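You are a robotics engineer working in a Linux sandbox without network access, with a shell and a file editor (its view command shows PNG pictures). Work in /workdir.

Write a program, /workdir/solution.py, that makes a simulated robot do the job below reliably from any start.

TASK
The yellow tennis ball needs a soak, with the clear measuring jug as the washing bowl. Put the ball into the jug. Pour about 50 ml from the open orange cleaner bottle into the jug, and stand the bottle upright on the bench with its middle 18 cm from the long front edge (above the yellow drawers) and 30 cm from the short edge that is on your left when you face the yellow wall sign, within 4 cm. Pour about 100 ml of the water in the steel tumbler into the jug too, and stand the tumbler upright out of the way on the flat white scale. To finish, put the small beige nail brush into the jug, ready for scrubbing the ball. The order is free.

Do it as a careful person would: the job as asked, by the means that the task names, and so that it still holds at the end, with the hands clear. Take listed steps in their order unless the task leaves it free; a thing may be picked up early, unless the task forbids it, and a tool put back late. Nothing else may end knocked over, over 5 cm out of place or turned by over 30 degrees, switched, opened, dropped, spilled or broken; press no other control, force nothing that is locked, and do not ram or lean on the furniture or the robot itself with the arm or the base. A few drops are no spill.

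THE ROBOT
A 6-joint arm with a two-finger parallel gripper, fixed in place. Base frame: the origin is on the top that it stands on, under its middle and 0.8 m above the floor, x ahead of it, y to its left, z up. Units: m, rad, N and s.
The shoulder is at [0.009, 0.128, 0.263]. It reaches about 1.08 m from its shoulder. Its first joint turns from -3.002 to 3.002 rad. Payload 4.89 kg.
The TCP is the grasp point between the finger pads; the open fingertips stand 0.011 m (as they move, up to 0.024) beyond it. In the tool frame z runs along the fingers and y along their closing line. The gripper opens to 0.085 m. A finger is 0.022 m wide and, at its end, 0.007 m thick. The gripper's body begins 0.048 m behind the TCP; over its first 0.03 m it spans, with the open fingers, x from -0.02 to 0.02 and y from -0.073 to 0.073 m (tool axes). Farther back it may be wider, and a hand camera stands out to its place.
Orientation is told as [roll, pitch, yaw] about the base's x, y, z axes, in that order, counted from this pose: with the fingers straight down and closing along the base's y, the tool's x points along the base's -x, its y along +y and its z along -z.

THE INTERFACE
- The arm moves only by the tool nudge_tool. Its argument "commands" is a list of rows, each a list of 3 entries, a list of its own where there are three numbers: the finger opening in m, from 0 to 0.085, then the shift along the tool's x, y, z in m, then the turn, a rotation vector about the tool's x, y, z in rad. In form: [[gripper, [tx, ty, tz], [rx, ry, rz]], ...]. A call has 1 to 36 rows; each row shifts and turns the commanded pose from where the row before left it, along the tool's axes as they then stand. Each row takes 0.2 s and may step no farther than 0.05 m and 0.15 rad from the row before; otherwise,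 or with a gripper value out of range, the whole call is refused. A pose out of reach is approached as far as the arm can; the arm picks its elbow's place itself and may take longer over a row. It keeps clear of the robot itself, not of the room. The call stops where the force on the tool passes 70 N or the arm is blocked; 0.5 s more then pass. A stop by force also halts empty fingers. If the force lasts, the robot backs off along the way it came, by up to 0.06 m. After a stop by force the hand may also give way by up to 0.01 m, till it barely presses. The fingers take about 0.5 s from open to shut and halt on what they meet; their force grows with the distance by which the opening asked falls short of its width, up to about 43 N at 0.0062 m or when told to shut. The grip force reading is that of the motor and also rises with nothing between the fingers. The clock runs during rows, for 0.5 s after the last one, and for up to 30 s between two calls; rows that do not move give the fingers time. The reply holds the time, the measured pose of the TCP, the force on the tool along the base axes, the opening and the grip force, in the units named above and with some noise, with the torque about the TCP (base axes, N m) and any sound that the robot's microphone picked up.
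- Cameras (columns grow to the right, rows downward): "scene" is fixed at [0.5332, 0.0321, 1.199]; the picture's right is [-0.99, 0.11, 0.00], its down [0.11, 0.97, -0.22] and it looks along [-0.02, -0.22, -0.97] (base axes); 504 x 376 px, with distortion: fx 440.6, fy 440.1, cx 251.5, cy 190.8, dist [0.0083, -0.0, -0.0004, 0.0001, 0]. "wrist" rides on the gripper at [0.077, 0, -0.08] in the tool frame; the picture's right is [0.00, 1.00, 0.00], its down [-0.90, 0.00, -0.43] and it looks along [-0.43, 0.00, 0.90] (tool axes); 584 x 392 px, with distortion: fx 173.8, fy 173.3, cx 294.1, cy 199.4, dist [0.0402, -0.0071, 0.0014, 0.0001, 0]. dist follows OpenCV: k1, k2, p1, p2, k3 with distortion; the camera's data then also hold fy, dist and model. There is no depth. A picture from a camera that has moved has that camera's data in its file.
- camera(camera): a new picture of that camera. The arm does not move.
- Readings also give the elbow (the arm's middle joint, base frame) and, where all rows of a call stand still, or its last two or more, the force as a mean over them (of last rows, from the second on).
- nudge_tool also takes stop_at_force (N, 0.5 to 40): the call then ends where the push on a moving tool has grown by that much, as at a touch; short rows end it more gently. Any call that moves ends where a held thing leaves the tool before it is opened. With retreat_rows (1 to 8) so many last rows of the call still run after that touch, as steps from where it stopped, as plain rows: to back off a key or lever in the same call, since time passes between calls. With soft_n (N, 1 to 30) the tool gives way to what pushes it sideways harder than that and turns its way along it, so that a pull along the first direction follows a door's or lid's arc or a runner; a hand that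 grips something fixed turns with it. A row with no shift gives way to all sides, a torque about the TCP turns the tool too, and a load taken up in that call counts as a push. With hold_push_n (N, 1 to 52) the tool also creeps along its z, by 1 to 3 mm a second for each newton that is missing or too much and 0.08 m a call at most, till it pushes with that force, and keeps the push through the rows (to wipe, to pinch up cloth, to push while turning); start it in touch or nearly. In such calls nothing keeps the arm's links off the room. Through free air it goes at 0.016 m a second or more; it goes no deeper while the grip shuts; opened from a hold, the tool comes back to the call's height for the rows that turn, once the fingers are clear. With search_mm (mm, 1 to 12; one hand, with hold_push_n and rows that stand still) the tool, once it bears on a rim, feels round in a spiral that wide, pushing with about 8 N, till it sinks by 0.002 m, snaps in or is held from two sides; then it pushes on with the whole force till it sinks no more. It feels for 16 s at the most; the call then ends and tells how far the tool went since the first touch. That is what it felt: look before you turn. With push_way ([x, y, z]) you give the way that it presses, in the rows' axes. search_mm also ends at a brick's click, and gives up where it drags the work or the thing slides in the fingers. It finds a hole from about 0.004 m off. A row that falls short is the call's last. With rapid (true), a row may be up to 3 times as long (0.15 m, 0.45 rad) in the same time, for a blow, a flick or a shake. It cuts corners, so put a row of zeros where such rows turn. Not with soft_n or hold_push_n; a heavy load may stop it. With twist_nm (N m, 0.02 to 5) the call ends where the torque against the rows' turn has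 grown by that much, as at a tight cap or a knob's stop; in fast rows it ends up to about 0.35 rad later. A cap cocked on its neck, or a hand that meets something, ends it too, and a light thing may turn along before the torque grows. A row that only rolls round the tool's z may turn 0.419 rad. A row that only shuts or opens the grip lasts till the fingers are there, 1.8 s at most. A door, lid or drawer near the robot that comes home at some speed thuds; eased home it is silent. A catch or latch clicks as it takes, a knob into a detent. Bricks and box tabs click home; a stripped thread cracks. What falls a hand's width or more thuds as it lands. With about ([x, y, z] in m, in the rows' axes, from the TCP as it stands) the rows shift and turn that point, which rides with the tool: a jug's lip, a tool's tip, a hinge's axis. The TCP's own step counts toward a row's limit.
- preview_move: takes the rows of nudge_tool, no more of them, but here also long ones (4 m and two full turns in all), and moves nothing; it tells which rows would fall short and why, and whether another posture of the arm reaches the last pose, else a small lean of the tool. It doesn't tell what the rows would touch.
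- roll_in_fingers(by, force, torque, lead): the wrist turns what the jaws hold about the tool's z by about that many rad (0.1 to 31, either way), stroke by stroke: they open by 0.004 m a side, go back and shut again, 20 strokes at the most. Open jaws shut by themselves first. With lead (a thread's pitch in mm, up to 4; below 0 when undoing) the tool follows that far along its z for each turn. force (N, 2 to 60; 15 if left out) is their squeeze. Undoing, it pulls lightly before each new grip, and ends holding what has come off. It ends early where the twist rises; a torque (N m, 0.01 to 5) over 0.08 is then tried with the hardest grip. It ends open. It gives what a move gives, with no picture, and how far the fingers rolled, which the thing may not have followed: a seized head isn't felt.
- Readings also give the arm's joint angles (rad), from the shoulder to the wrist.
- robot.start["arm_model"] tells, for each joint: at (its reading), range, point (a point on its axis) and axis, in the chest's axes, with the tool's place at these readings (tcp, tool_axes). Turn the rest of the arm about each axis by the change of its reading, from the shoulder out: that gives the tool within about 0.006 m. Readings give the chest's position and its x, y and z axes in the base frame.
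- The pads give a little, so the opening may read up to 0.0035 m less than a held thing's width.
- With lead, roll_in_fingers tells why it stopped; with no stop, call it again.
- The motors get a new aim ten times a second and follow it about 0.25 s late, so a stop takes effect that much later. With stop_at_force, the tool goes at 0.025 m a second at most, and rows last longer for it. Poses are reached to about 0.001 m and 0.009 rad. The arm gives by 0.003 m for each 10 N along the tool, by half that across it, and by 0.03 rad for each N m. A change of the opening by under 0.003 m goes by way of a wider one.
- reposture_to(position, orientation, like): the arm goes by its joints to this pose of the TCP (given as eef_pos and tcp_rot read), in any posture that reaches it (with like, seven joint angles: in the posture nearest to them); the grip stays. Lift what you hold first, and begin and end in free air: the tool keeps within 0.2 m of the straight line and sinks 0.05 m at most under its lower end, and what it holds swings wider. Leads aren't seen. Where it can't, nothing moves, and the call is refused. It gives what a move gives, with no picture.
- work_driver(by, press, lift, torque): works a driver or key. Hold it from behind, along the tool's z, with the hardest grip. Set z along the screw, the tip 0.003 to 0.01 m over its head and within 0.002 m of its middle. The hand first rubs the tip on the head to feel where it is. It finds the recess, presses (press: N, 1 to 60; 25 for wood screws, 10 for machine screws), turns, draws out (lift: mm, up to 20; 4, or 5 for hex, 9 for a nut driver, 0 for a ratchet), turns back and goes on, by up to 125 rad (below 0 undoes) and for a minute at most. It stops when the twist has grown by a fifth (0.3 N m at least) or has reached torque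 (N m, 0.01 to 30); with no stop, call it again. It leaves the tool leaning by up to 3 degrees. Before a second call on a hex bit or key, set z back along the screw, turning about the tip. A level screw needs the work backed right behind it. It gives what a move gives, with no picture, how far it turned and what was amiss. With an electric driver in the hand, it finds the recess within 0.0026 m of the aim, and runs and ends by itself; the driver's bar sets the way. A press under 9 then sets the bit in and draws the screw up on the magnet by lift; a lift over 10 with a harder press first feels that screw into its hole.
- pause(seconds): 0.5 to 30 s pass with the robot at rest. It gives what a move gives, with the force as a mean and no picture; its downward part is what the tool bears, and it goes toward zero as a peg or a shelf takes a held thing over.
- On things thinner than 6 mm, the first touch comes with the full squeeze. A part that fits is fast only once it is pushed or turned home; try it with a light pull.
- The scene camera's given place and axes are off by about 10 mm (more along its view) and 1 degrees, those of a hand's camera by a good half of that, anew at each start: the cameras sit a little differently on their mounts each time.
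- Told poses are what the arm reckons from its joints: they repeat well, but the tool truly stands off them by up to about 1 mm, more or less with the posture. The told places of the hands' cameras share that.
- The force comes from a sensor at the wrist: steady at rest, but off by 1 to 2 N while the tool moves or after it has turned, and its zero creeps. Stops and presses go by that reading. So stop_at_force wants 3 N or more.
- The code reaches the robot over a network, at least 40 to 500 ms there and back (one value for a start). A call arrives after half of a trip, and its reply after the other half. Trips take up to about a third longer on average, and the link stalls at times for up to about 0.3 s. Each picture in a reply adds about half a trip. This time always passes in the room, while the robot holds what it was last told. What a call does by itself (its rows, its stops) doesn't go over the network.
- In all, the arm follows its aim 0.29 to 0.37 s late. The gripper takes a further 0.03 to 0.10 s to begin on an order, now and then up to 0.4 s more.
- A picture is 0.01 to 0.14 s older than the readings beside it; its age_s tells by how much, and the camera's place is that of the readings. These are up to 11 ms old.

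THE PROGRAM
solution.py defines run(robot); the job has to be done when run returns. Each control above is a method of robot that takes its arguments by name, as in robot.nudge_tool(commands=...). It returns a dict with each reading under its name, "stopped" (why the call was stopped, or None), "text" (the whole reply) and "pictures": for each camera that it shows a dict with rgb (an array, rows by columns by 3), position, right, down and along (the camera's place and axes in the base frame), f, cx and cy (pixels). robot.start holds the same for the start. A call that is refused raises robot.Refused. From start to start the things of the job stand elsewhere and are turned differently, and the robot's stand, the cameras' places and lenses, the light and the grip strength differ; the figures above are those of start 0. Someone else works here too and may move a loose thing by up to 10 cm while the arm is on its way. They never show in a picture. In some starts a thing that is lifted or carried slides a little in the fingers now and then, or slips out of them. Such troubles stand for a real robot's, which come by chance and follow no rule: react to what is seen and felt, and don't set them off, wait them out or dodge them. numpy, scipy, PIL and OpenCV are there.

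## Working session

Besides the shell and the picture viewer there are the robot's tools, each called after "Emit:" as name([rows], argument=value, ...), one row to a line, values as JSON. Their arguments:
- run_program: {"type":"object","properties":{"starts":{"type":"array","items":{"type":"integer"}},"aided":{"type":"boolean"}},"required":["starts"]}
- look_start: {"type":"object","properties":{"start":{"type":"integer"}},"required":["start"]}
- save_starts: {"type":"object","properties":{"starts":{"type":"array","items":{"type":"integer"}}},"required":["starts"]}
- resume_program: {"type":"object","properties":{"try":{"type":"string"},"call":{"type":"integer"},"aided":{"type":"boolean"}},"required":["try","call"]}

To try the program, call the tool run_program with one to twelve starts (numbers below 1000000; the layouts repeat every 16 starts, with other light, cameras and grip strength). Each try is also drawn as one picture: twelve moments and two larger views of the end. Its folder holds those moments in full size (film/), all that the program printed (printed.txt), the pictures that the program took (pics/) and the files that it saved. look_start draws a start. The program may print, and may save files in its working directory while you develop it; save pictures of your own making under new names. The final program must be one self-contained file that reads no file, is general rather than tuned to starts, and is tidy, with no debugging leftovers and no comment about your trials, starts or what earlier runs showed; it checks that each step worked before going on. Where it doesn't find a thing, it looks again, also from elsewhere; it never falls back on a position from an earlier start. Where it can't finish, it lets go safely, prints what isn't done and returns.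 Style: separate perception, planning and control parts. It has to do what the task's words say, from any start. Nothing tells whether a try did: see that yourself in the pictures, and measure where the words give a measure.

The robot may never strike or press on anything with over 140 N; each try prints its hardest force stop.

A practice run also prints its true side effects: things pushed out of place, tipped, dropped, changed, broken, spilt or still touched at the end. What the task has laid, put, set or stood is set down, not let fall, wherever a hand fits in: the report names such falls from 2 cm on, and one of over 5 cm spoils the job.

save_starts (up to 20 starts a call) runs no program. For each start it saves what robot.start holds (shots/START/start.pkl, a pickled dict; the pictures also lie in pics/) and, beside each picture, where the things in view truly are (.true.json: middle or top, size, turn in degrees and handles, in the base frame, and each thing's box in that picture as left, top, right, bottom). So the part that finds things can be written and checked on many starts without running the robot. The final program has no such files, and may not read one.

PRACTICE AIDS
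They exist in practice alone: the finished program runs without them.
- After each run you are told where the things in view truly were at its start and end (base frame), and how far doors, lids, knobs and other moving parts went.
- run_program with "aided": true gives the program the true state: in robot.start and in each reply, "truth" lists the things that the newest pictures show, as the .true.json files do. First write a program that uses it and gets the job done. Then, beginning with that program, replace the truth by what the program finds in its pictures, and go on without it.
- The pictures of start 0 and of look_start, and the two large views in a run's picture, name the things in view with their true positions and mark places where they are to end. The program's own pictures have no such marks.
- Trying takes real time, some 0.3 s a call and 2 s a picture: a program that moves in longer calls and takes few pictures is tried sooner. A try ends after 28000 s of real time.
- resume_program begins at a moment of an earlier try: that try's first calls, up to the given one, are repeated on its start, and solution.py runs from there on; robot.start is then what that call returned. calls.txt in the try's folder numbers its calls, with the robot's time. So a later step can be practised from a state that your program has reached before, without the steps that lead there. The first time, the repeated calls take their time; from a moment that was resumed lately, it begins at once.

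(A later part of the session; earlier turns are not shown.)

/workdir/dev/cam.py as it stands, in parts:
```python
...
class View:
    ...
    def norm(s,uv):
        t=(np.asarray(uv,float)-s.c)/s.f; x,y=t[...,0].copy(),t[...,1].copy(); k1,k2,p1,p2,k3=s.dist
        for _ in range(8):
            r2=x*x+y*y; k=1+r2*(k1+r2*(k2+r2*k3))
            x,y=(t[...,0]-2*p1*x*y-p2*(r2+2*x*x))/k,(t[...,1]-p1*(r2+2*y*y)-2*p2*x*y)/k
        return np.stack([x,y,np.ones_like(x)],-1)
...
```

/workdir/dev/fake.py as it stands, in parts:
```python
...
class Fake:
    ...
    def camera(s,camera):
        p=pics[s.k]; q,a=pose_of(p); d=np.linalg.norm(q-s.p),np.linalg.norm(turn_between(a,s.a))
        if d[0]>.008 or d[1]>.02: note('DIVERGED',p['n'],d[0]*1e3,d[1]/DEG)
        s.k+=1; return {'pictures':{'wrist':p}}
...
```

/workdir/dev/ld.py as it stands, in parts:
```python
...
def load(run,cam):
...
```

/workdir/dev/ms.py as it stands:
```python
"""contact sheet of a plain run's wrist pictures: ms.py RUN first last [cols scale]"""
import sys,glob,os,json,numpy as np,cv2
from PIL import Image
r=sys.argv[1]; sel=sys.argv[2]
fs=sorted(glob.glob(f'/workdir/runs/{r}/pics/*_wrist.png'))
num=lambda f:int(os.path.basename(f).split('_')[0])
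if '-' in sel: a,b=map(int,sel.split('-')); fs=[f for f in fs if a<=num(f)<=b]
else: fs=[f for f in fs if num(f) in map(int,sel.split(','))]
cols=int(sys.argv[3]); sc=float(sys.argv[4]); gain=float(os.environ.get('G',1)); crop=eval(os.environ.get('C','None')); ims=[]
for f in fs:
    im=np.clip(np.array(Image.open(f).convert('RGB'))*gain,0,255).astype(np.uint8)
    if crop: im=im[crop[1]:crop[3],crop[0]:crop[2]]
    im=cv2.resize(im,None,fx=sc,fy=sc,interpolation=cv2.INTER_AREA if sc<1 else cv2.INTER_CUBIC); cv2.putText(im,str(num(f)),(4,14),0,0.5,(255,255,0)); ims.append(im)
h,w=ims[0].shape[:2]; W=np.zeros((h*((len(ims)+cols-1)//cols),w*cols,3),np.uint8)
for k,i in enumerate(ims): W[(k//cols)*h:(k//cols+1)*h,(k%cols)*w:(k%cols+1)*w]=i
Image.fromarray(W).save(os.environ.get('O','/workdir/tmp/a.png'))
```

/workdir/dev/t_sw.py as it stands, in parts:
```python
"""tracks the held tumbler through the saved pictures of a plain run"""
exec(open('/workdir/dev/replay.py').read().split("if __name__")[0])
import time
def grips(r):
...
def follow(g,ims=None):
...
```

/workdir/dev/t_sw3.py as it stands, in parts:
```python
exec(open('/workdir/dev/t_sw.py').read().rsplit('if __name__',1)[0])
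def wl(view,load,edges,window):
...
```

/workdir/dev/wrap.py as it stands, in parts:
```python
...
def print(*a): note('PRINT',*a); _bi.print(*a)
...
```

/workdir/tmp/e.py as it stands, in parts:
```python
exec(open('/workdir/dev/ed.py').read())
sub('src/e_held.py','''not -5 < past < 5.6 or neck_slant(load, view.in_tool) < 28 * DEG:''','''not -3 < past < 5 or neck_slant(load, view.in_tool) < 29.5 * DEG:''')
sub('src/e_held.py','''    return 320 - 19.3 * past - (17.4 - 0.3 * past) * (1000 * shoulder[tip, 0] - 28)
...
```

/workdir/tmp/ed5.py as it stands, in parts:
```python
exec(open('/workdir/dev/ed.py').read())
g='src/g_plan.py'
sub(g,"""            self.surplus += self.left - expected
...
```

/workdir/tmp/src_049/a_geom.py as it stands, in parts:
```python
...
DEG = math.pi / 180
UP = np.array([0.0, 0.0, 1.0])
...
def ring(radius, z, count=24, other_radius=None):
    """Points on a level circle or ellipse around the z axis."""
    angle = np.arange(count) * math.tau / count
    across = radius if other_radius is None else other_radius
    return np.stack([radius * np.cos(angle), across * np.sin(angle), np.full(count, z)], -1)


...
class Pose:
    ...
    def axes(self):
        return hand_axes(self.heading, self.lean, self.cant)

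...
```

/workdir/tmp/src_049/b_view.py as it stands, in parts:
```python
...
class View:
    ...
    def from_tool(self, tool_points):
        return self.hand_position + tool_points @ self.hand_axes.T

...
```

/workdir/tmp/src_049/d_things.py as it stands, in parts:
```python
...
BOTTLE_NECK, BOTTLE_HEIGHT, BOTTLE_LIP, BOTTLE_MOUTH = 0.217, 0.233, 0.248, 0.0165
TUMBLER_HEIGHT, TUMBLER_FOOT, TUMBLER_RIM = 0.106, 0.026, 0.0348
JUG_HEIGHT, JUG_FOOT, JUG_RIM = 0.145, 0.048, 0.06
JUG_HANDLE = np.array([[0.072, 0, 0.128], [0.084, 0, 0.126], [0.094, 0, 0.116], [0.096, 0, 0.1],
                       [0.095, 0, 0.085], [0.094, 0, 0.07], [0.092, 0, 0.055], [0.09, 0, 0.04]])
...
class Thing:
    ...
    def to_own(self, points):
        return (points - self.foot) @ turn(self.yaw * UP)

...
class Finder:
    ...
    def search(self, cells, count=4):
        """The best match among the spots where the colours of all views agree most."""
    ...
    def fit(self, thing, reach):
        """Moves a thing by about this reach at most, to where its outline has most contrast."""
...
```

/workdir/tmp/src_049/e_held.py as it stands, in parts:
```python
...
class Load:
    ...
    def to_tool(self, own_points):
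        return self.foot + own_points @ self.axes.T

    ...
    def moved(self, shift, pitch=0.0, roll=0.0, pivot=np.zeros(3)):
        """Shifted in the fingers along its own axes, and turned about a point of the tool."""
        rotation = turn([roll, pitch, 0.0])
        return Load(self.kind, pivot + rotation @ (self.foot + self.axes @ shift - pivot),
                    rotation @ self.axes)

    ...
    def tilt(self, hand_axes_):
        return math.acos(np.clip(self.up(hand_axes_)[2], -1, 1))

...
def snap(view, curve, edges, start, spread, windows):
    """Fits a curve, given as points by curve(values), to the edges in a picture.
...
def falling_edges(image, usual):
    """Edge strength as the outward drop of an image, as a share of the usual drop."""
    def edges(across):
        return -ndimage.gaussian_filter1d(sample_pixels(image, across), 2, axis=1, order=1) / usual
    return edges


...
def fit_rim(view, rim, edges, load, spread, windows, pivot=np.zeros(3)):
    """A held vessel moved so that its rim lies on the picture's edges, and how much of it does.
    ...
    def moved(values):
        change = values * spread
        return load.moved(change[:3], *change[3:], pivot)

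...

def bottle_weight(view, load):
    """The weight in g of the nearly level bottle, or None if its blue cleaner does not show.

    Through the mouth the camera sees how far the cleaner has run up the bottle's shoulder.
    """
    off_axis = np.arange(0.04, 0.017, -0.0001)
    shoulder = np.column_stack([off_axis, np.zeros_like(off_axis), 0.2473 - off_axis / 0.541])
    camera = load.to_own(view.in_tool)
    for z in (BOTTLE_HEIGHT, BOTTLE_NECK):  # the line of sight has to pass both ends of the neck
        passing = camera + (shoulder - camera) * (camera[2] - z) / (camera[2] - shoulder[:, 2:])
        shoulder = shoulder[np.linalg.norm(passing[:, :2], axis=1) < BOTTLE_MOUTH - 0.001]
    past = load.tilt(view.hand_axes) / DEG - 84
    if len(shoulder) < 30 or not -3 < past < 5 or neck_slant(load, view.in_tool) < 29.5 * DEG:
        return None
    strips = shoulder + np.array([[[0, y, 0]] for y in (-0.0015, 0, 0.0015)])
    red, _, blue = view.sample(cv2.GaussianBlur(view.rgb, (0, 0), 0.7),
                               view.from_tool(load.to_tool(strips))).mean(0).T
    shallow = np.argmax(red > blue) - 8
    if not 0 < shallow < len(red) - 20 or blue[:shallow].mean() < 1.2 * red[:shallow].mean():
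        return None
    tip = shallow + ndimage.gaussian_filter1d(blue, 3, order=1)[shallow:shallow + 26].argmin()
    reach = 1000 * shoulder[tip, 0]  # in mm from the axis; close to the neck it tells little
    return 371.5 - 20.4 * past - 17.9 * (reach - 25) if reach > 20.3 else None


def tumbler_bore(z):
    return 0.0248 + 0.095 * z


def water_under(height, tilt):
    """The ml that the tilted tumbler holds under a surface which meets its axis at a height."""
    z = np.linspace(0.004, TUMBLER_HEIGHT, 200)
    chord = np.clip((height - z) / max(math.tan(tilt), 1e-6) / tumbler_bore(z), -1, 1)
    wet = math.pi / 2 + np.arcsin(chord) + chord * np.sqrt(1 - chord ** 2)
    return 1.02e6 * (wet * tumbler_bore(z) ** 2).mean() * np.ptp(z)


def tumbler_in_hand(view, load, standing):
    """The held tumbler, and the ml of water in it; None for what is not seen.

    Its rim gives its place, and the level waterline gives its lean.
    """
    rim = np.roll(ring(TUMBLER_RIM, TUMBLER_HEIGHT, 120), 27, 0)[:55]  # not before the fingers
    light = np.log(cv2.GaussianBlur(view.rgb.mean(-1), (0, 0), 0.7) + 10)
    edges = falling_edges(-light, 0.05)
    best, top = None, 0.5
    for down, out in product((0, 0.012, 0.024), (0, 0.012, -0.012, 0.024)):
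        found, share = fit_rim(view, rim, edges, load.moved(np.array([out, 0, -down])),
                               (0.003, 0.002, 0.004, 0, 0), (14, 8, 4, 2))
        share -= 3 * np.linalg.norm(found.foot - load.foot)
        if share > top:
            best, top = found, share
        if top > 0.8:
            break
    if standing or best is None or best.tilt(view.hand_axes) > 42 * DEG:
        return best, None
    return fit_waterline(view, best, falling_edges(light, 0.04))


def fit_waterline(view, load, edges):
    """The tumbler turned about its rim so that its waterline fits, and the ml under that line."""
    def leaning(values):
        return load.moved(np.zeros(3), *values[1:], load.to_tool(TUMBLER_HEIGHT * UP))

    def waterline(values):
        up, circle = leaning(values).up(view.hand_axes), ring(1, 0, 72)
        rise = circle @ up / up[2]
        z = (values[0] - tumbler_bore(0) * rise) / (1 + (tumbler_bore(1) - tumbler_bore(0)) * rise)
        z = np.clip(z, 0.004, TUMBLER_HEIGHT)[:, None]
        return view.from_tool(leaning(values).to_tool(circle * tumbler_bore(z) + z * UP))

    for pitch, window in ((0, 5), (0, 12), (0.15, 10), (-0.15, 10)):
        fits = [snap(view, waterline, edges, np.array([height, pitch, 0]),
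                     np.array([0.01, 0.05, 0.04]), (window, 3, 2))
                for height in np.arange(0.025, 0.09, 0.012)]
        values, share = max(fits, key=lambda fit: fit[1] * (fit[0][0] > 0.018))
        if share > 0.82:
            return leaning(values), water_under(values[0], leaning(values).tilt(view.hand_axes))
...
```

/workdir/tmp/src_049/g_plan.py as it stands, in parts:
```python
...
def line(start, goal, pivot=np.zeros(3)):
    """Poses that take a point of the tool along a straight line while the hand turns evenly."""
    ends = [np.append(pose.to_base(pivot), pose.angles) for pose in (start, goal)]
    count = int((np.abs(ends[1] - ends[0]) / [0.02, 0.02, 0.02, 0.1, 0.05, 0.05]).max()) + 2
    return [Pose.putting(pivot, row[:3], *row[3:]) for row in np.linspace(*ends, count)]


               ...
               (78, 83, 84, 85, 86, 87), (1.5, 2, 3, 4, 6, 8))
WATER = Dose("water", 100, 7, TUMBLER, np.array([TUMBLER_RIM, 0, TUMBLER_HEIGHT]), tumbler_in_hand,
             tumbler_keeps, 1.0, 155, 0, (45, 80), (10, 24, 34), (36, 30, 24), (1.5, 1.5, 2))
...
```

View /workdir/tmp/a.png

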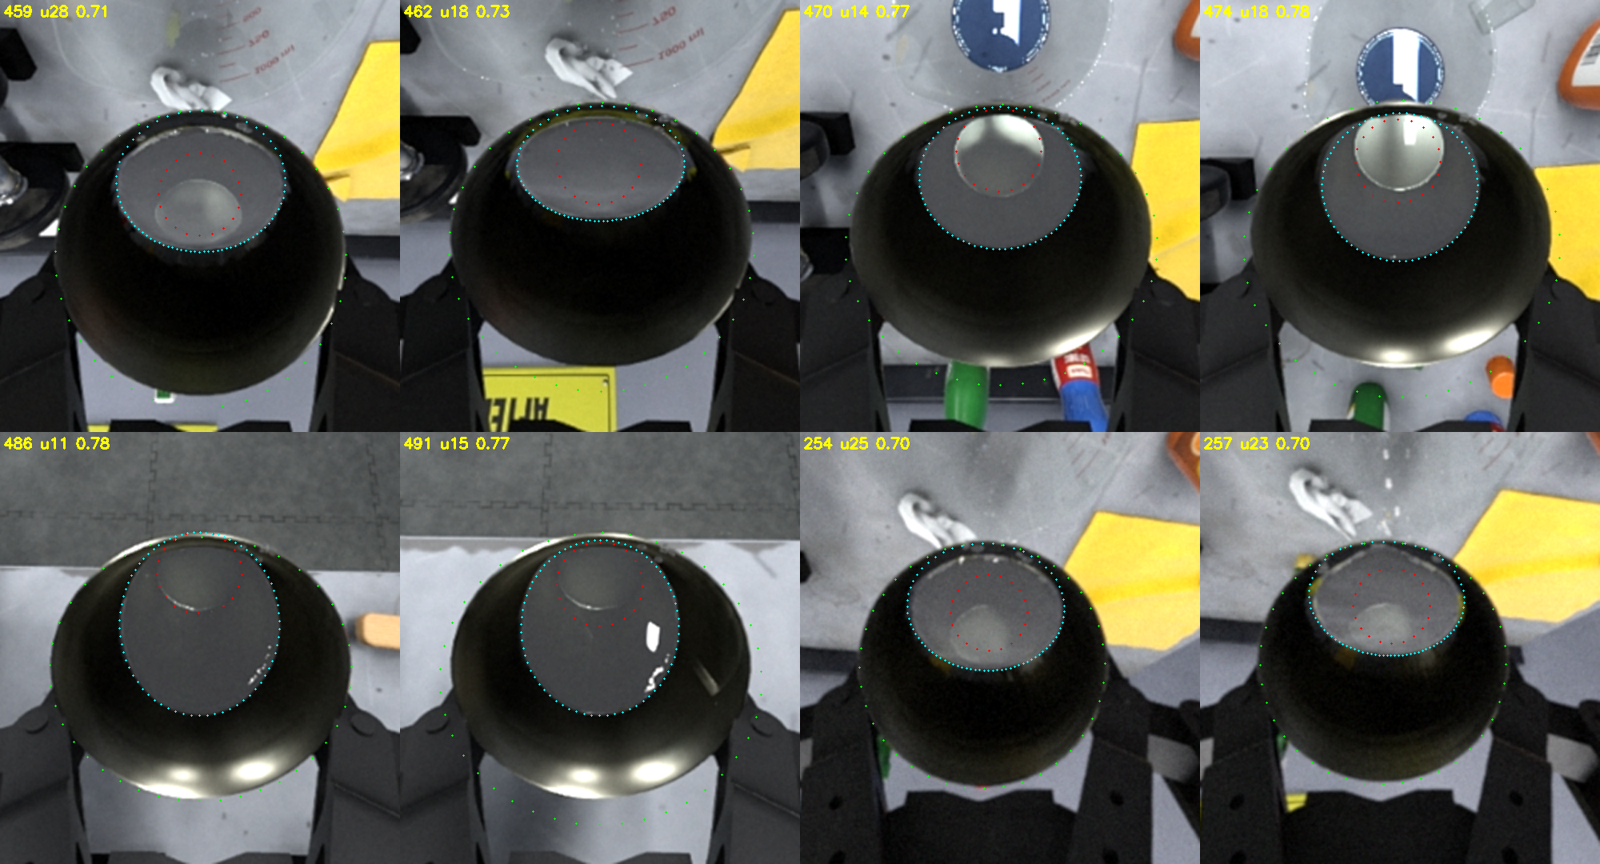

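```bash
cd /workdir && cat dev/ed.py && python3 - <<'E'
exec(open('dev/ed.py').read())
s=open('src/e_held.py').read()
a=s.index('def tumbler_in_hand(')
s=s[:a]+'''def tumbler_in_hand(view, load, standing):
    """The held tumbler, and the ml of water in it; None for what is not seen.

    Its rim gives its place, and the level waterline tells how far it has swung in the fingers.
    """
    light = np.log(cv2.GaussianBlur(view.rgb.mean(-1), (0, 0), 0.7) + 10)
    placed = place_tumbler(view, light, load)
    if standing or load.tilt(view.hand_axes) > 42 * DEG:
        return placed, None
    for swing, window in ((0, 5), (0, 12), (9, 10), (-9, 10), (18, 10), (27, 10), (36, 10)):
        found = load.moved(np.zeros(3), swing * DEG, 0, load.to_tool(TUMBLER_LIP))
        for _ in range(2):
            guess = place_tumbler(view, light, found)
            found, amount = fit_waterline(view, light, guess, window) if guess else (None, None)
            if found is None:
                break
            if abs(found.upright_lean - guess.upright_lean) < 3 * DEG:
                return found, amount
    return placed, None


def place_tumbler(view, light, load):
    """The tumbler shifted so that the far side of its rim fits, or None."""
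    rim = np.roll(ring(TUMBLER_RIM, TUMBLER_HEIGHT, 120), 27, 0)[:55]
    edges = falling_edges(-light, 0.05)
    best, top = None, 0.5
    for down, out in product((0, 0.012, 0.024), (0, 0.012, -0.012, 0.024)):
        found, share = fit_rim(view, rim, edges, load.moved(np.array([out, 0, -down])),
                               (0.003, 0.002, 0.004, 0, 0), (14, 8, 4, 2))
        share -= 3 * np.linalg.norm(found.foot - load.foot)
        if share > top:
            best, top = found, share
        if top > 0.8:
            break
    return best


def fit_waterline(view, light, load, window):
    """The tumbler turned about its rim so that its waterline fits, and the ml under that line."""
    def leaning(values):
        return load.moved(np.zeros(3), *values[1:], load.to_tool(TUMBLER_HEIGHT * UP))

    def waterline(values):
        up, circle = leaning(values).up(view.hand_axes), ring(1, 0, 72)
        rise = circle @ up / up[2]
        z = (values[0] - tumbler_bore(0) * rise) / (1 + (tumbler_bore(1) - tumbler_bore(0)) * rise)
        z = np.clip(z, 0.004, TUMBLER_HEIGHT)[:, None]
        return circle * tumbler_bore(z) + z * UP

    def fit_from(start):
        seen = seen_through(load.to_own(view.in_tool), waterline(start), TUMBLER_RIM - 0.003,
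                            TUMBLER_HEIGHT)
        if seen.mean() < 0.5:
            return start, 0.0
        return snap(view, lambda v: view.from_tool(leaning(v).to_tool(waterline(v)[seen])),
                    falling_edges(light, 0.04), start, np.array([0.01, 0.05, 0.04]), (window, 3, 2))

    fits = [fit_from(np.array([height, 0, 0])) for height in np.arange(0.025, 0.09, 0.012)]
    values, share = max(fits, key=lambda fit: fit[1] * (fit[0][0] > 0.018))
    if share < 0.82:
        return None, None
    return leaning(values), water_under(values[0], leaning(values).tilt(view.hand_axes))
'''
s=s.replace('''def bottle_weight(view, load):''','''def seen_through(camera, points, radius, z):
    """Which points a camera sees through a round opening at a height, in a vessel's own axes."""
    passing = camera + (points - camera) * (camera[2] - z) / (camera[2] - points[:, 2:])
    return np.linalg.norm(passing[:, :2], axis=1) < radius


def bottle_weight(view, load):''')
s=s.replace('''        passing = camera + (shoulder - camera) * (camera[2] - z) / (camera[2] - shoulder[:, 2:])
        shoulder = shoulder[np.linalg.norm(passing[:, :2], axis=1) < BOTTLE_MOUTH - 0.001]
''','''        shoulder = shoulder[seen_through(camera, shoulder, BOTTLE_MOUTH - 0.001, z)]
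''')
open('src/e_held.py','w').write(s)
s=open('src/d_things.py').read()
s=s.replace('''TUMBLER_RIM = 0.106, 0.026, 0.0348
''','''TUMBLER_RIM = 0.106, 0.026, 0.0348
TUMBLER_LIP = np.array([TUMBLER_RIM, 0, TUMBLER_HEIGHT])
''')
open('src/d_things.py','w').write(s)
s=open('src/g_plan.py').read()
s=s.replace('''TUMBLER, np.array([TUMBLER_RIM, 0, TUMBLER_HEIGHT]), tumbler_in_hand,''','''TUMBLER, TUMBLER_LIP, tumbler_in_hand,''')
open('src/g_plan.py','w').write(s)
E
cat dev/ld.py; (python3 dev/t_sw.py 049_start139; python3 dev/t_sw.py 049_start141) > tmp/o1 2>&1 & (python3 dev/t_sw.py 049_start145; python3 dev/t_sw.py 049_start147) > tmp/o2 2>&1; wait; cat tmp/o1 tmp/o2
```

```text
def sub(f,a,b):
    f='/workdir/'+f; s=open(f).read(); assert s.count(a)>=1,(f,a); open(f,'w').write(s.replace(a,b,1))
def between(f,a,b,new):
    f='/workdir/'+f; s=open(f).read(); i=s.index(a); j=s.index(b,i) if b else len(s); open(f,'w').write(s[:i]+new+s[j:])
import sys,pickle,glob,json,time
from PIL import Image
for _f in sorted(glob.glob('/workdir/src/[a-y]_*.py')): exec(compile(open(_f).read(),_f,'exec'))
def rpy(r): return Rotation.from_euler('xyz',r).as_matrix()@np.diag([-1.,1,-1])
def mkcam(r):
    x=pickle.load(open(f'/workdir/runs/{r}/log.pkl','rb'))[0][2]; rd=x['reading']
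    cam=Camera(x['pictures']['wrist'],np.array(rd['eef_pos']),rpy(rd['tcp_rot'])); C=pickle.load(open(f'/workdir/runs/{r}/cal.pkl','rb')); cam.mount_error=C[0]; return cam,C
def mkview(pic,cam,rd): return View(pic,cam,rd['gripper_width'])
def load(run,cam):
    V={}; T={}
    for tag,c,r in pickle.load(open(f'/workdir/runs/{run}/log.pkl','rb')):
        for t in r.get('truth') or []: T.setdefault(t['name'],t)
        if c=='wrist':
            v=mkview(r['pictures'][c],cam,r.get('reading')); v.truth={t['name']:t for t in r.get('truth') or []}; v.reading=r.get('reading'); v.tag=tag
            k=tag
            while k in V: k+="'"
            V[k]=v
    return V,T,cam
def save(ims,cols=3,scale=1,out='/workdir/tmp/a.png',names=None):
    L=[]
    for k,i in enumerate(ims):
        i=np.clip(i,0,255).astype(np.uint8)
        if i.ndim==2: i=np.dstack([i]*3)
        if scale!=1: i=cv2.resize(i,None,fx=scale,fy=scale,interpolation=cv2.INTER_AREA if scale<1 else cv2.INTER_CUBIC)
        i=np.ascontiguousarray(i)
        if names: cv2.putText(i,str(names[k]),(4,14),0,0.5,(255,255,0))
        L.append(i)
    h=max(i.shape[0] for i in L); w=max(i.shape[1] for i in L)
    W=np.zeros((h*(-(-len(L)//cols)),w*cols,3),np.uint8)
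    for k,i in enumerate(L): W[(k//cols)*h:(k//cols)*h+i.shape[0],(k%cols)*w:(k%cols)*w+i.shape[1]]=i
    Image.fromarray(W).save(out)
SURV=[f'013_start{i}' for i in range(12)]+[f'014_start{i}' for i in (13,14,15)]
def benchframe(T):
    b=T['cleaning bench top']; yaw=(b['yaw']-90)*DEG; return at_height(b['top'],0),level(yaw),level(yaw+math.pi/2)
def loadcal(r):
    V,T,cam=load(r); C=pickle.load(open('/workdir/tmp/cal.pkl','rb'))[r]; cam.mount_error=C[0]; b=Bench(C[1],C[2])
    for v in V.values(): v.update()
    return V,T,b
def truething(T,k):
    n={'ball':'tennis ball','brush':'nail brush','bottle':'cleaner bottle','tumbler':'steel tumbler','jug':'measuring jug','scale':'kitchen scale pan'}[k.name]
    t=T[n]; p=at_height(t.get('centre') or t['top'],0); y=t['yaw']*DEG
    if k.name=='jug': p=p-0.015*level(y)
    if k.name=='scale': y-=math.pi/2; p=p+0.018*level(y)
    return Thing(k,p,y)
def loadrun(r):
    cam,C=mkcam(r)
    V,T,_=load(r,cam); return V,T,Bench(C[1],C[2])
def draw(im,px,col=(0,255,0),s=1):
    for p in np.atleast_2d(px):
        q=np.round((p+0.5)*s-0.5).astype(int)
        if 0<=q[0]<im.shape[1] and 0<=q[1]<im.shape[0]: im[q[1],q[0]]=col
    return im
def big(im,s): return cv2.resize(np.asarray(im,np.float32),None,fx=s,fy=s,interpolation=cv2.INTER_CUBIC)
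KN={k.name:k for k in KINDS}
def loadlog(r):
    """list of views by picture number, with the load the program believed in"""
    cam,C=mkcam(r); V=[]
    for tag,c,x in pickle.load(open(f'/workdir/runs/{r}/log.pkl','rb')):
        v=mkview(x['pictures'][c],cam,x['reading']); v.truth={t['name']:t for t in x.get('truth') or []}; v.reading=x['reading']; v.tag=tag
        v.load=x.get('load') and Load(KN[x['load'][0]],*x['load'][1:])
        if v.load: v.clear&=v.uncovered(v.load.hulls(),10)
        V.append(v)
    return V,Bench(C[1],C[2])
def trueload(v,kind):
    n={'bottle':'cleaner bottle','tumbler':'steel tumbler','ball':'tennis ball','brush':'nail brush'}[kind.name]; t=v.truth.get(n)
    return t and {k:t[k] for k in ('centre','tilt','yaw')}
444 t0 u35.1 x-3 z78 - | 448 t2 u36.5 x-2 z78 [158] | 450 t2 u38.0 x-2 z78 [154] | 453 t9 u37.0 x-3 z78 [155] | 455 t24 u37.3 x-2 z78 [157] | 457 t36 u39.3 x-1 z78 [152] | 459 t63 u39.3 x-4 z75 - | 462 t71 u39.3 x-4 z69 - | 464 t71 u39.3 x-4 z69 - | 466 t71 u39.3 x-4 z69 - | 470 t10 u12.4 x-17 z78 [153] 4s | 472 t4 u13.1 x-16 z78 [151] | 474 t2 u13.0 x-16 z78 [151] | 477 t10 u13.5 x-16 z78 [150] | 479 t5 u13.4 x-16 z78 [149] | 481 t2 u13.4 x-16 z78 [150] | 486 t27 u11.8 x-17 z78 [146] | 488 t27 u11.8 x-17 z79 [147] | 491 t27 u11.9 x-17 z79 [147] | 
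207 t0 u34.9 x-1 z77 - | 211 t0 u35.1 x-1 z78 [157] | 213 t1 u35.5 x-1 z77 [156] | 216 t10 u35.8 x-1 z78 [157] | 218 t26 u37.4 x-1 z79 [161] | 220 t35 u38.6 x-0 z79 [163] | 223 t61 u38.6 x0 z77 - | 226 t70 u38.6 x1 z76 - | 228 t70 u38.6 x1 z75 - | 230 t70 u38.6 x1 z76 - | 234 t33 u36.3 x-2 z79 [75] | 236 t29 u36.0 x-1 z79 [76] | 238 t24 u35.7 x-2 z79 [77] | 240 t62 u35.7 x-1 z77 - | 243 t70 u35.7 x0 z76 - | 245 t70 u35.7 x-1 z80 - | 248 t70 u35.7 x-1 z80 - | 251 t37 u36.0 x-2 z82 [62] | 253 t30 u35.5 x-2 z80 [59] | 255 t24 u35.4 x-2 z79 [60] | 257 t1 u34.9 x-2 z78 [58] | 261 t9 u34.3 x-2 z77 [58] | 263 t1 u34.5 x-2 z79 [60] | 265 t1 u34.7 x-2 z79 [60] | 267 t0 u34.6 x-2 z78 [59] | 
239 t0 u35.2 x-2 z77 - | 242 t0 u35.6 x-2 z78 [157] | 245 t2 u37.2 x-1 z78 [154] | 248 t9 u36.6 x-2 z78 [157] | 250 t25 u36.6 x-2 z78 [159] | 252 t36 u38.2 x-1 z78 [154] | 254 t63 u38.2 x-3 z75 - | 257 t70 u38.2 x-3 z74 - | 260 t70 u38.2 x-3 z74 - | 262 t70 u38.2 x-3 z74 - | 265 t18 u20.6 x-10 z78 [143] | 267 t28 u20.9 x-10 z78 [135] | 269 t24 u20.7 x-10 z78 [136] | 271 t59 u20.7 x-10 z79 - | 277 t1 u20.0 x-10 z78 [124] | 279 t0 u19.7 x-11 z78 [123] | 281 t1 u19.8 x-11 z78 [124] | 
299 t0 u35.2 x-2 z77 - | 303 t0 u35.2 x-2 z77 [123] | 305 t2 u37.2 x-9 z78 [114] | 308 t11 u38.3 x-8 z78 [120] | 310 t23 u37.4 x-9 z78 [126] | 312 t34 u37.5 x-9 z78 [125] | 314 t59 u37.5 x-9 z79 - | 318 t67 u37.5 x-9 z79 - | 320 t67 u37.5 x-9 z78 - | 322 t67 u37.5 x-9 z78 - | 325 t37 u38.0 x-9 z78 [72] | 327 t30 u37.5 x-9 z78 [72] | 329 t23 u36.9 x-9 z78 [71] | 331 t61 u36.9 x-9 z79 - | 335 t69 u36.9 x-9 z79 - | 337 t69 u36.9 x-9 z79 - | 339 t69 u36.9 x-9 z79 - | 342 t46 u47.3 x-6 z77 [73] | 344 t22 u36.8 x-9 z78 [52] | 346 t22 u36.4 x-9 z78 [52] | 348 t1 u37.3 x-9 z78 [42] | 352 t25 u37.4 x-9 z79 [59] | 354 t2 u37.8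 x-9 z81 [59] | 356 t0 u37.8 x-9 z81 [59] | 358 t1 u38.1 x-10 z81 [59] | 
416 t0 u35.0 x-2 z77 - | 419 t1 u36.2 x-2 z78 [157] | 421 t1 u37.1 x-1 z77 [156] | 424 t10 u37.2 x-1 z77 [156] | 426 t24 u37.4 x-1 z77 [156] | 428 t34 u37.5 x-1 z77 [160] | 431 t62 u37.5 x-2 z77 - | 434 t70 u37.5 x-2 z77 - | 436 t70 u37.5 x-2 z77 - | 438 t70 u37.5 x-2 z77 - | 441 t32 u33.9 x-3 z78 [68] | 443 t30 u33.9 x-3 z77 [68] | 445 t24 u33.9 x-3 z78 [69] | 447 t61 u33.9 x-3 z78 - | 450 t69 u33.9 x-3 z78 - | 452 t69 u33.9 x-3 z78 - | 455 t69 u33.9 x-3 z78 - | 458 t35 u33.2 x-3 z77 [63] | 460 t30 u33.1 x-3 z78 [63] | 462 t24 u33.0 x-3 z78 [64] | 464 t1 u33.0 x-3 z77 - 3s | 467 t20 u32.2 x-4 z78 [66] | 469 t2 u31.2 x-4 z77 [65] | 471 t1 u31.3 x-4 z78 [66] | 473 t0 u31.3 x-4 z78 [66] | 
```

```bash
cd /workdir && cat dev/x13.py dev/wrap.py dev/xw.py dev/weigh.py dev/rep.sh; sed -n 1,136p src/a_geom.py | grep -n -A32 "def hand_hulls"; grep -n -A28 "def hand_hulls" src/b_view.py
```

```text
def run(robot):
    job = Job(robot); hand = job.hand
    job.persist(job.scout.survey)
    grasp, approach, opening = job.planner.grasp(job.scout.where(BALL), hand.pose)
    hand.travel(grasp.shifted(approach[0]), job.planner)
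    for squeeze, steps in ((0.05, 1), (0.05, 1), (0.046, 1), (0.046, 1), (0.042, 1), (0.042, 1), (0.05, 4), (0.046, 4), (0.0, 1)):
        hand.move(grasp.shifted(approach[2]), GENTLE)
        job.scout.watch(BALL); job.scout.watch(BALL)
        grasp = replace(grasp, position=job.scout.things[BALL].foot + 0.035 * UP)
        hand.move(grasp, GENTLE)
        out = []
        def log(t=''): out.append('%s%.1f/%.0f%s' % (t, 1e3 * hand.width, hand.reading['grip_force'], '!' if hand.reading['stopped'] else ''))
        hand.set_opening(squeeze, steps); log()
        for dz in (0.02, 0.05, 0.02, 0.0005):
            for poses in hand._timed(line(hand.pose, grasp.shifted(dz * UP)), CREEP if dz == 0.02 else GENTLE):
                hand._send(poses); log('z%.0f:' % (1e3 * hand.position[2]))
            if dz == 0.05:
                hand.wait(1); log('w')
        hand.set_opening(0.072, 3); hand.set_opening(0.085)
        print(squeeze, steps, ' '.join(out))
    hand.move(grasp.shifted(approach[0]), GENTLE)


import pickle as _pk, traceback as _tb, builtins as _bi, time as _tm
_LOG=[]; _NOTES=[]; _TAG=['']; _LAST=[None]; _CALLS=[0]; _TRUE={}
def _fmt(a):
    if isinstance(a,(float,np.floating)): return '%.3g'%a if abs(a)<100 else '%.0f'%a
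    if isinstance(a,np.ndarray): return np.array2string(a,precision=1,suppress_small=True)
    return str(a)
def note(*a): _NOTES.append('%5.1f c%d #%d '%(_LAST[0]['time'] if _LAST[0] else 0,_CALLS[0],len(_LOG)-1)+' '.join(map(_fmt,a)))
def mark(t): _TAG[0]=t
def print(*a): note('PRINT',*a); _bi.print(*a)
class _Spy:
    def __init__(s,r):
        s.r=r; s.start=r.start; s.Refused=r.Refused; s.keep(r.start)
    def keep(s,x):
        _LAST[0]={k:v for k,v in x.items() if k not in('pictures','truth','text')}
        if x.get('stopped'): note('STOPPED' if 'as was asked' not in x['stopped'] else 'touch',x['stopped'][:70],np.array(x['eef_pos'])*1000,np.array(x['wrist_force']))
        for l in x.get('text','').split('\n'):
            if l.startswith(('heard','out of reach')): note(l)
        return x
    def nudge_tool(s,**k): _CALLS[0]+=1; return s.keep(s.r.nudge_tool(**k))
    def pause(s,**k): _CALLS[0]+=1; return s.keep(s.r.pause(**k))
    def camera(s,camera):
        _CALLS[0]+=1; r=s.r.camera(camera=camera); _LOG.append((_TAG[0] or 'n%d'%len(_LOG),camera,dict(r,reading=_LAST[0],load=_JOB[0].hand.load and (_JOB[0].hand.load.kind.name,_JOB[0].hand.load.foot,_JOB[0].hand.load.axes)))); _TAG[0]=''; return r
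_JOB=[]
def _after(cls,name,f):
    old=getattr(cls,name) if not isinstance(cls,dict) else cls[name]
    def new(*a,**k):
        r=old(*a,**k); f(r,*a,**k); return r
    if isinstance(cls,dict): cls[name]=new
    else: setattr(cls,name,new)
_after(Job,'__init__',lambda r,s,robot:_JOB.append(s))
_after(globals(),'find_thing',lambda t,k,c,cells:note('found',k.name,t.foot[:2]*1000,t.yaw/DEG,t.match,len(c)))
_after(globals(),'area_in_jug',lambda a,j,c,l,z:note('area',l.__name__,a*1e4))
_after(Finder,'refine',lambda t,s,t0:len(s.views)==1 and note('watch',t.kind.name,(t.foot-t0.foot)[:2]*1000,(t.yaw-t0.yaw)/DEG,t.match))
_after(Planner,'grasp',lambda r,s,t,now:note('grasp',t.kind.name,r[0].angles/DEG,(r[0].position-t.foot)*1000))
_after(Planner,'set_down',lambda r,s,l,g,now,sup:note('set_down',r[0].angles/DEG,(r[0].to_base(l.foot)-g)*1000,'z',r[0].position[2]*1000))
_after(Job,'close_in',lambda r,s,*a:note('width',s.hand.width,s.hand.reading['grip_force']))
_after(Job,'let_run',lambda r,s,p,t:note('ran',p.heading/DEG,'aim %.2f got %.2f'%(t/DEG,s.hand.load.tilt(s.hand.axes)/DEG)))
def _tr(r,s,view=None,standing=False):
    L=s.hand.load
    if L: note('track lean %.1f tilt %.1f'%(L.upright_lean/DEG,L.tilt(s.hand.axes)/DEG),-L.foot@L.axes*1000,r,'LOST' if L.slack else '')
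    _tr.last=L
_tr.last=None
_after(Job,'track',_tr)
_run=run
def run(robot):
    t0=_tm.process_time()
    try: _run(_Spy(robot))
    except Exception: note(_tb.format_exc()); _bi.print(_tb.format_exc()[-400:])
    finally:
        note('cpu',_tm.process_time()-t0)
        _pk.dump(_LOG,open('log.pkl','wb')); open('notes.txt','w').write('\n'.join(_NOTES)+'\n')
        j=_JOB[0]; b=j.scout.bench
        if b: _pk.dump((j.hand.camera.mount_error,b.corner,b.front)+tuple((t.foot,t.yaw) for t in [j.scout.things.get(SCALE)] if t),open('cal.pkl','wb'))
_after(Account,'before_go',lambda r,s,a:note('ACCOUNT',s.dose.liquid,np.array(a),'full',s.full,'left',s.left))
_after(Account,'after_go',lambda r,s,t,a:note('ACCOUNT',s.dose.liquid,np.array(a),'tilt %.2f'%(t/DEG),'left',s.left,'surplus',s.surplus,'poured',s.poured))
_after(Job,'feel_down',lambda r,s,p:note('felt',r*1000))

_pour0 = Job.pour
def _pour(self, dose):
    try: _pour0(self, dose)
    except Failure as e:
        if isinstance(e, Mishap) or dose is not CLEANER: raise
        print('FAILURE', e)
    if dose is CLEANER:
        self.persist(_weigh, self)
Job.pour = _pour


def _weigh(job):
    """dev only: the bottle on the scale, and a picture of the display"""
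    sc, hand = job.scout, job.hand
    job.take(BOTTLE)
    home = sc.things[BOTTLE].foot
    job.set_down(sc.where(SCALE).to_base(SCALE_PAN), SCALE)
    d = sc.things[SCALE].to_base(np.array([0.09, 0, 0.018]))
    for v in sc._views([d + 0.36 * UP, d + 0.42 * UP, d + 0.48 * UP] + list(d + ring(.08, .45, 4)), d + ring(0.04, 0, 8)):
        mark('weigh'); hand.look(); break
    return home
#!/bin/sh
cd /workdir; python3 dev/disp.py "$@"; for s in "$@"; do echo == $s; grep -E "ACCOUNT|PRINT|STOPPED|heard|out of reach|LOST|Traceback" runs/$s/notes.txt | grep -v -E "PRINT (Poured|The job)" | cut -c1-140; done
7:def hand_hulls(opening):
8-    """Corner points, in the tool frame, of convex bodies that together hold the gripper."""
9-    def slab(half_x, outline):
10-        return np.array([[x, y, z] for x in (-half_x, half_x) for y, z in outline])
11-
12-    pad = opening / 2
13-    tip = 0.025 - 0.014 * (opening / FULL_OPENING) ** 3
14-    finger = slab(0.011, [(pad, tip), (pad + 0.008, tip), (pad + 0.015, tip - 0.04),
15-                          (pad, tip - 0.04)])
16-    outer_link = slab(0.014, [(pad + 0.002, tip - 0.04), (pad + 0.032, tip - 0.046),
17-                              (0.069, -0.078), (0.069, -0.094), (0.02, -0.094)])
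18-    inner_link = slab(0.02, [(pad + 0.001, tip - 0.041), (pad + 0.014, tip - 0.041),
19-                             (0.02, -0.08), (0.006, -0.074)])
20-    palm = np.vstack([slab(0.02, [(-0.025, -0.051), (0.025, -0.051)]),
21-                      ring(0.039, -0.066, 12), ring(0.039, -0.14, 12)])
22-    sides = [finger, outer_link, inner_link]
23-    return sides + [hull * [1, -1, 1] for hull in sides] + [palm]
24-
25-
26-def told_place(picture):
27-    """The position and the axes of a picture's camera, as the robot tells them."""
28-    left, _, right = np.linalg.svd(np.column_stack(
29-        [picture["right"], picture["down"], picture["along"]]))
30-    return np.array(picture["position"], float), left @ right
31-
32-
33-class Camera:
34-    """The hand's camera. Its true place on the mount is found from the pictures."""
35-
```

```bash
cd /workdir && cat > dev/t_sw4.py <<'E'
exec(open('/workdir/dev/t_sw.py').read().rsplit('if __name__',1)[0])
import re
for r in sys.argv[1:]:
    try:
      for g in grips(r):
        s=follow(g); F=s.split(' | ')[:-1]; U=np.array([float(re.search(r'u(-?[\d.]+)',f).group(1)) for f in F]); T=np.array([float(re.search(r' t(\d+)',f).group(1)) for f in F])
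        print(r,len(F),'u0 %.1f end %s'%(U[0],F[-1]),'ODD:',[f for f,u,t in zip(F,U,T) if abs(u-np.median(U))>4.5 or 'LOST' in f or (t<42 and '[' not in f and f is not F[0])],flush=True)
    except Exception as e: print(r,'ERR',repr(e))
E
cp -r src tmp/src_t1; (nohup python3 dev/t_sw4.py $(ls runs | grep ^049_) $(ls runs | grep ^048_) > tmp/o3 2>&1 &) ; sleep 1; G=1.2 python3 dev/ms.py 049_start147 500,506,508,510,512,514,516,526 4 0.68
```

```text
(no output)
```

View /workdir/tmp/a.png

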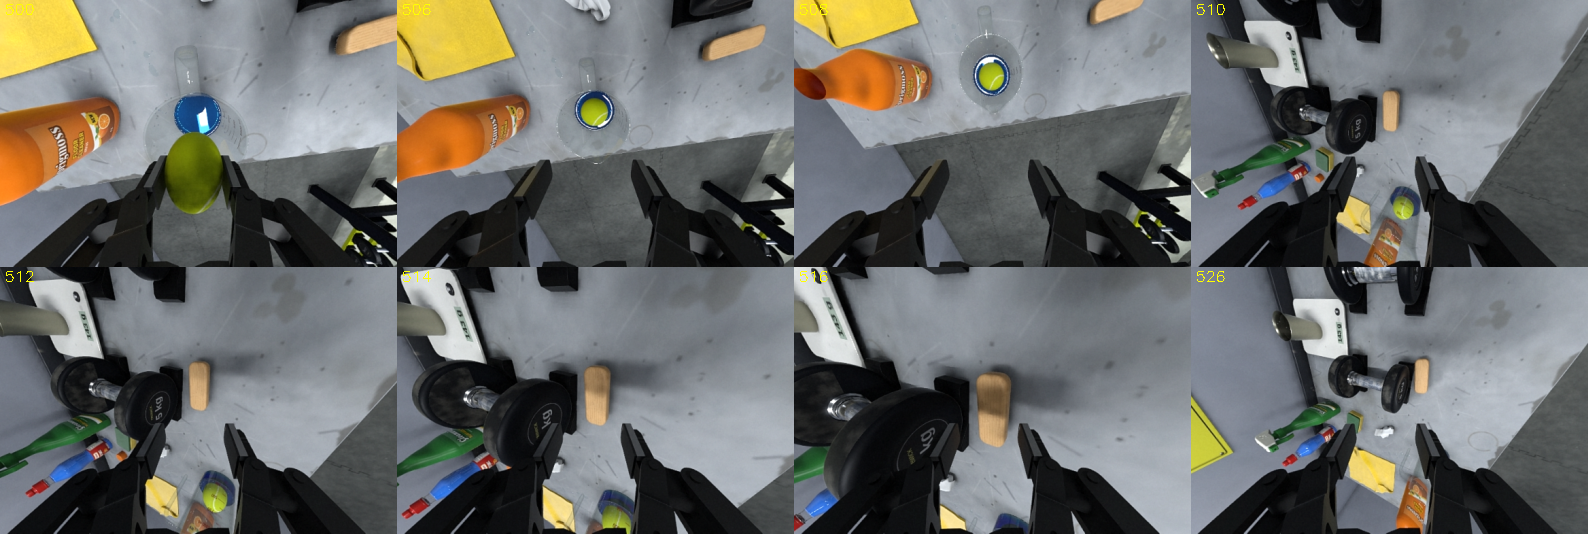

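```bash
cd /workdir && for f in runs/04[0-8]_*/notes.txt runs/03[0-9]_*/notes.txt; do r=$(dirname $f); s=$(grep -A14 "grasp brush" $f | grep -E "grasp brush|width|slipped|missed|touch" | cut -d' ' -f4- | cut -c1-70 | tr '\n' ';' | sed 's/grasp brush//g; s/  */ /g; s/PRINT Trying again, since//g'); [ -n "$s" ] && echo ${r#runs/} $s; done | cut -c1-330; awk '$1>478 && $1<500' runs/049_start147/calls.txt | tr '\n' ';'; cat tmp/o3
```

```text
046_start118 [207.4 0. 0. ] [ 0. 0. 32.];width 0.0359 37.5;
046_start121 [216.9 0. 0. ] [ 0. 0. 32.];width 0.0359 24.8;
046_start123 [174.3 0. 0. ] [ 0. 0. 32.]; [174.4 0. 0. ] [ 0. 0. 32.];width 0.0357 41.6;
046_start124 [103.5 0. 0. ] [ 0. 0. 32.];width 0.036 31.4;
046_start125 [227.7 0. 0. ] [ 0. 0. 32.];width 0.0357 34.8;
046_start126 [45.7 0. 0. ] [ 0. 0. 32.];width 0.036 33.5;
048_start124 [103.4 0. 0. ] [ 0. 0. 32.];width 0.036 31.4; the brush slipped out of the fingers.; [102.8 0. 0. ] [ 0. 0. 32.];width 0.0355 31.7;
048_start127 [245.9 58. 0. ] [ 0. 0. 32.];width 0.0361 25.7;
048_start128 [104.8 0. 0. ] [-5.1 19.3 32. ];width 0.0361 29;
048_start129 [260.5 0. 0. ] [ 0. 0. 32.];width 0.036 35.6;
048_start130 [199.9 45. 12. ] [18.8 6.8 34.4];width 0.0375 25.9;
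048_start131 [185.8 0. 24. ] [ 0. 0. 36.8];width 0.0388 33.2;
048_start132 [127.1 15. 24. ] [ 0. 0. 36.8];width 0.0389 43.8;
048_start133 [227.3 30. 0. ] [ 0. 0. 32.];width 0.036 33.1;
048_start136 [272. 58. 0.] [ 0. 0. 32.];width 0.036 25.2;
048_start137 [215.9 0. 0. ] [ 0. 0. 32.];width 0.036 27.7; the brush slipped out of the fingers.; [200.9 0. 0. ] [ 0. 0. 32.];width 0.036 27.5; the brush slipped out of the fingers.; [199.8 0. 0. ] [ 0. 0. 32.];width 0.036 27.3;
030_start33 [259.6 0. 0. ] [ 0. 0. 32.];width 0.036 30.3;
030_start35 [185.7 30. 24. ] [19.9 2. 36.8];width 0.0389 34.5; the brush slipped out of the fingers.; [ 39.3 0. -12. ] [15.5 12.7 34.4];width 0.0376 34.4;
030_start38 [207.4 0. 0. ] [ 0. 0. 32.];width 0.0355 25.6;
030_start42 [273.8 45. 0. ] [-1.3 20. 32. ];width 0.036 34.2;
031_start34 [200.2 15. 24. ] [18.8 6.9 36.8];width 0.0388 42.4;
031_start36 [127.1 15. 24. ] [ 0. 0. 36.8];width 0.0389 32;
031_start40 [271.6 58. 0. ] [ 0. 0. 32.];width 0.0359 41.5;
031_start43 [173.9 0. 0. ] [ 0. 0. 32.];width 0.036 42.8;
031_start44 [103.5 0. 0. ] [ 0. 0. 32.];width 0.0355 28.8;
031_start45 [227.6 0. 0. ] [ 0. 0. 32.];width 0.036 27.7;
031_start47 [245.7 58. 0. ] [ 0. 0. 32.];width 0.0359 34.5;
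031_start51 [185.1 15. 24. ] [19.9 1.8 36.8];width 0.0389 32.9;
032_start13 [227.3 0. 0. ] [ 0. 0. 32.];width 0.036 36.7;
032_start15 [245.7 58. 0. ] [ 0. 0. 32.];width 0.036 25;
032_start18 [200.4 15. 24. ] [18.8 7. 36.8];width 0.0388 28.2;
032_start34 [200.5 15. 24. ] [18.7 7. 36.8];width 0.0384 42.8;
032_start40 [271.7 58. 0. ] [ 0. 0. 32.];width 0.0359 40.8;
032_start44 [103.3 0. 0. ] [ 0. 0. 32.];width 0.036 29.2;
032_start45 [227.9 0. 0. ] [ 0. 0. 32.];width 0.036 28.1;
032_start47 [245.5 58. 0. ] [ 0. 0. 32.];width 0.0359 34.7;
033_start13 [227.8 0. 0. ] [ 0. 0. 32.];width 0.0356 36.3;
033_start15 [245.6 58. 0. ] [ 0. 0. 32.];width 0.036 24.9;
033_start33 [259.7 0. 0. ] [ 0. 0. 32.];width 0.0356 30.6;
033_start34 [200.2 15. 24. ] [18.8 6.9 36.8];width 0.0388 43.1;
033_start35 [186.7 30. 24. ] [19.9 2.3 36.8];width 0.0391 34.6;
033_start40 [271.8 58. 0. ] [ 0. 0. 32.];width 0.0359 40.7;
033_start47 [245.7 58. 0. ] [ 0. 0. 32.];width 0.0359 34.6;
033_start9 [216.5 0. 0. ] [ 0. 0. 32.]; [218.6 0. 0. ] [ 0. 0. 32.];width 0.036 29.3;
035_start100 [160.8 58. 12. ] [ 12.5 -15.6 34.4];width 0.038 25.7;
036_start11 #11 [206.1 58. 0. ] [ 0. 0. 32.];#15 width 0.036 22.7; [188.4 58. -12. ] [ 0. 0. 34.4]; [188.1 45. 0. ] [15.3 12.9 32. ];width 0.036 22.8; [252.4 45. 12. ] [ 0. 0. 34.4];width 0.0377 22.9;PRINT Stance(lean=45, cant=12, short=0, skew=32, cost=0.0) FAIL the br; [203.9 30. 0. ] [ 0. 0. 32.]; [59.2 0. 0. ] [ 0. 0. 32.];w
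036_start6 #11 [239. 58. 0.] [ 0. 0. 32.];#15 width 0.0359 39.9; [207.5 58. -12. ] [ 0. 0. 34.4];width 0.0377 38.3; [242.2 45. 12. ] [ 0. 0. 34.4];width 0.0377 40; [224.4 30. 0. ] [ 0. 0. 32.];width 0.0359 38.8; [252.7 0. 0. ] [ 0. 0. 32.];width 0.0359 39.6; [218.4 58. -12. ] [ 6.7 18.8 34.4];width 0.0377 39.8; [239.3 58. 0. ] [
037_start13 [227.9 0. 0. ] [ 0. 0. 32.];width 0.0356 36.8;
037_start7 [126.1 0. 0. ] [ 0. 0. 32.]; [125. 0. 0.] [ 0. 0. 32.]; [122.3 0. 0. ] [ 0. 0. 32.];width 0.036 31.7; the brush slipped out of the fingers.; [154.6 0. 0. ] [ 0. 0. 32.];width 0.0356 31.7;
037_start9 [216.4 0. 0. ] [ 0. 0. 32.];width 0.0357 28.7; the brush slipped out of the fingers.; [219.1 0. 0. ] [ 0. 0. 32.];width 0.0357 28.3; the brush slipped out of the fingers.; [220.9 0. 0. ] [ 0. 0. 32.];width 0.036 28.7;
479 1006.3 s nudge_tool;480 1006.6 s camera;481 1009.4 s nudge_tool;482 1009.7 s camera;483 1012.2 s nudge_tool;484 1012.5 s camera;485 1015.5 s nudge_tool;486 1015.8 s camera;487 1018.4 s nudge_tool;488 1018.7 s camera;489 1026.9 s nudge_tool;490 1028.7 s nudge_tool;491 1029.0 s camera;492 1032.1 s nudge_tool;493 1032.5 s camera;494 1035.3 s nudge_tool;495 1035.6 s camera;496 1037.6 s nudge_tool;497 1039.4 s nudge_tool;498 1042.5 s nudge_tool;499 1042.8 s camera;
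```

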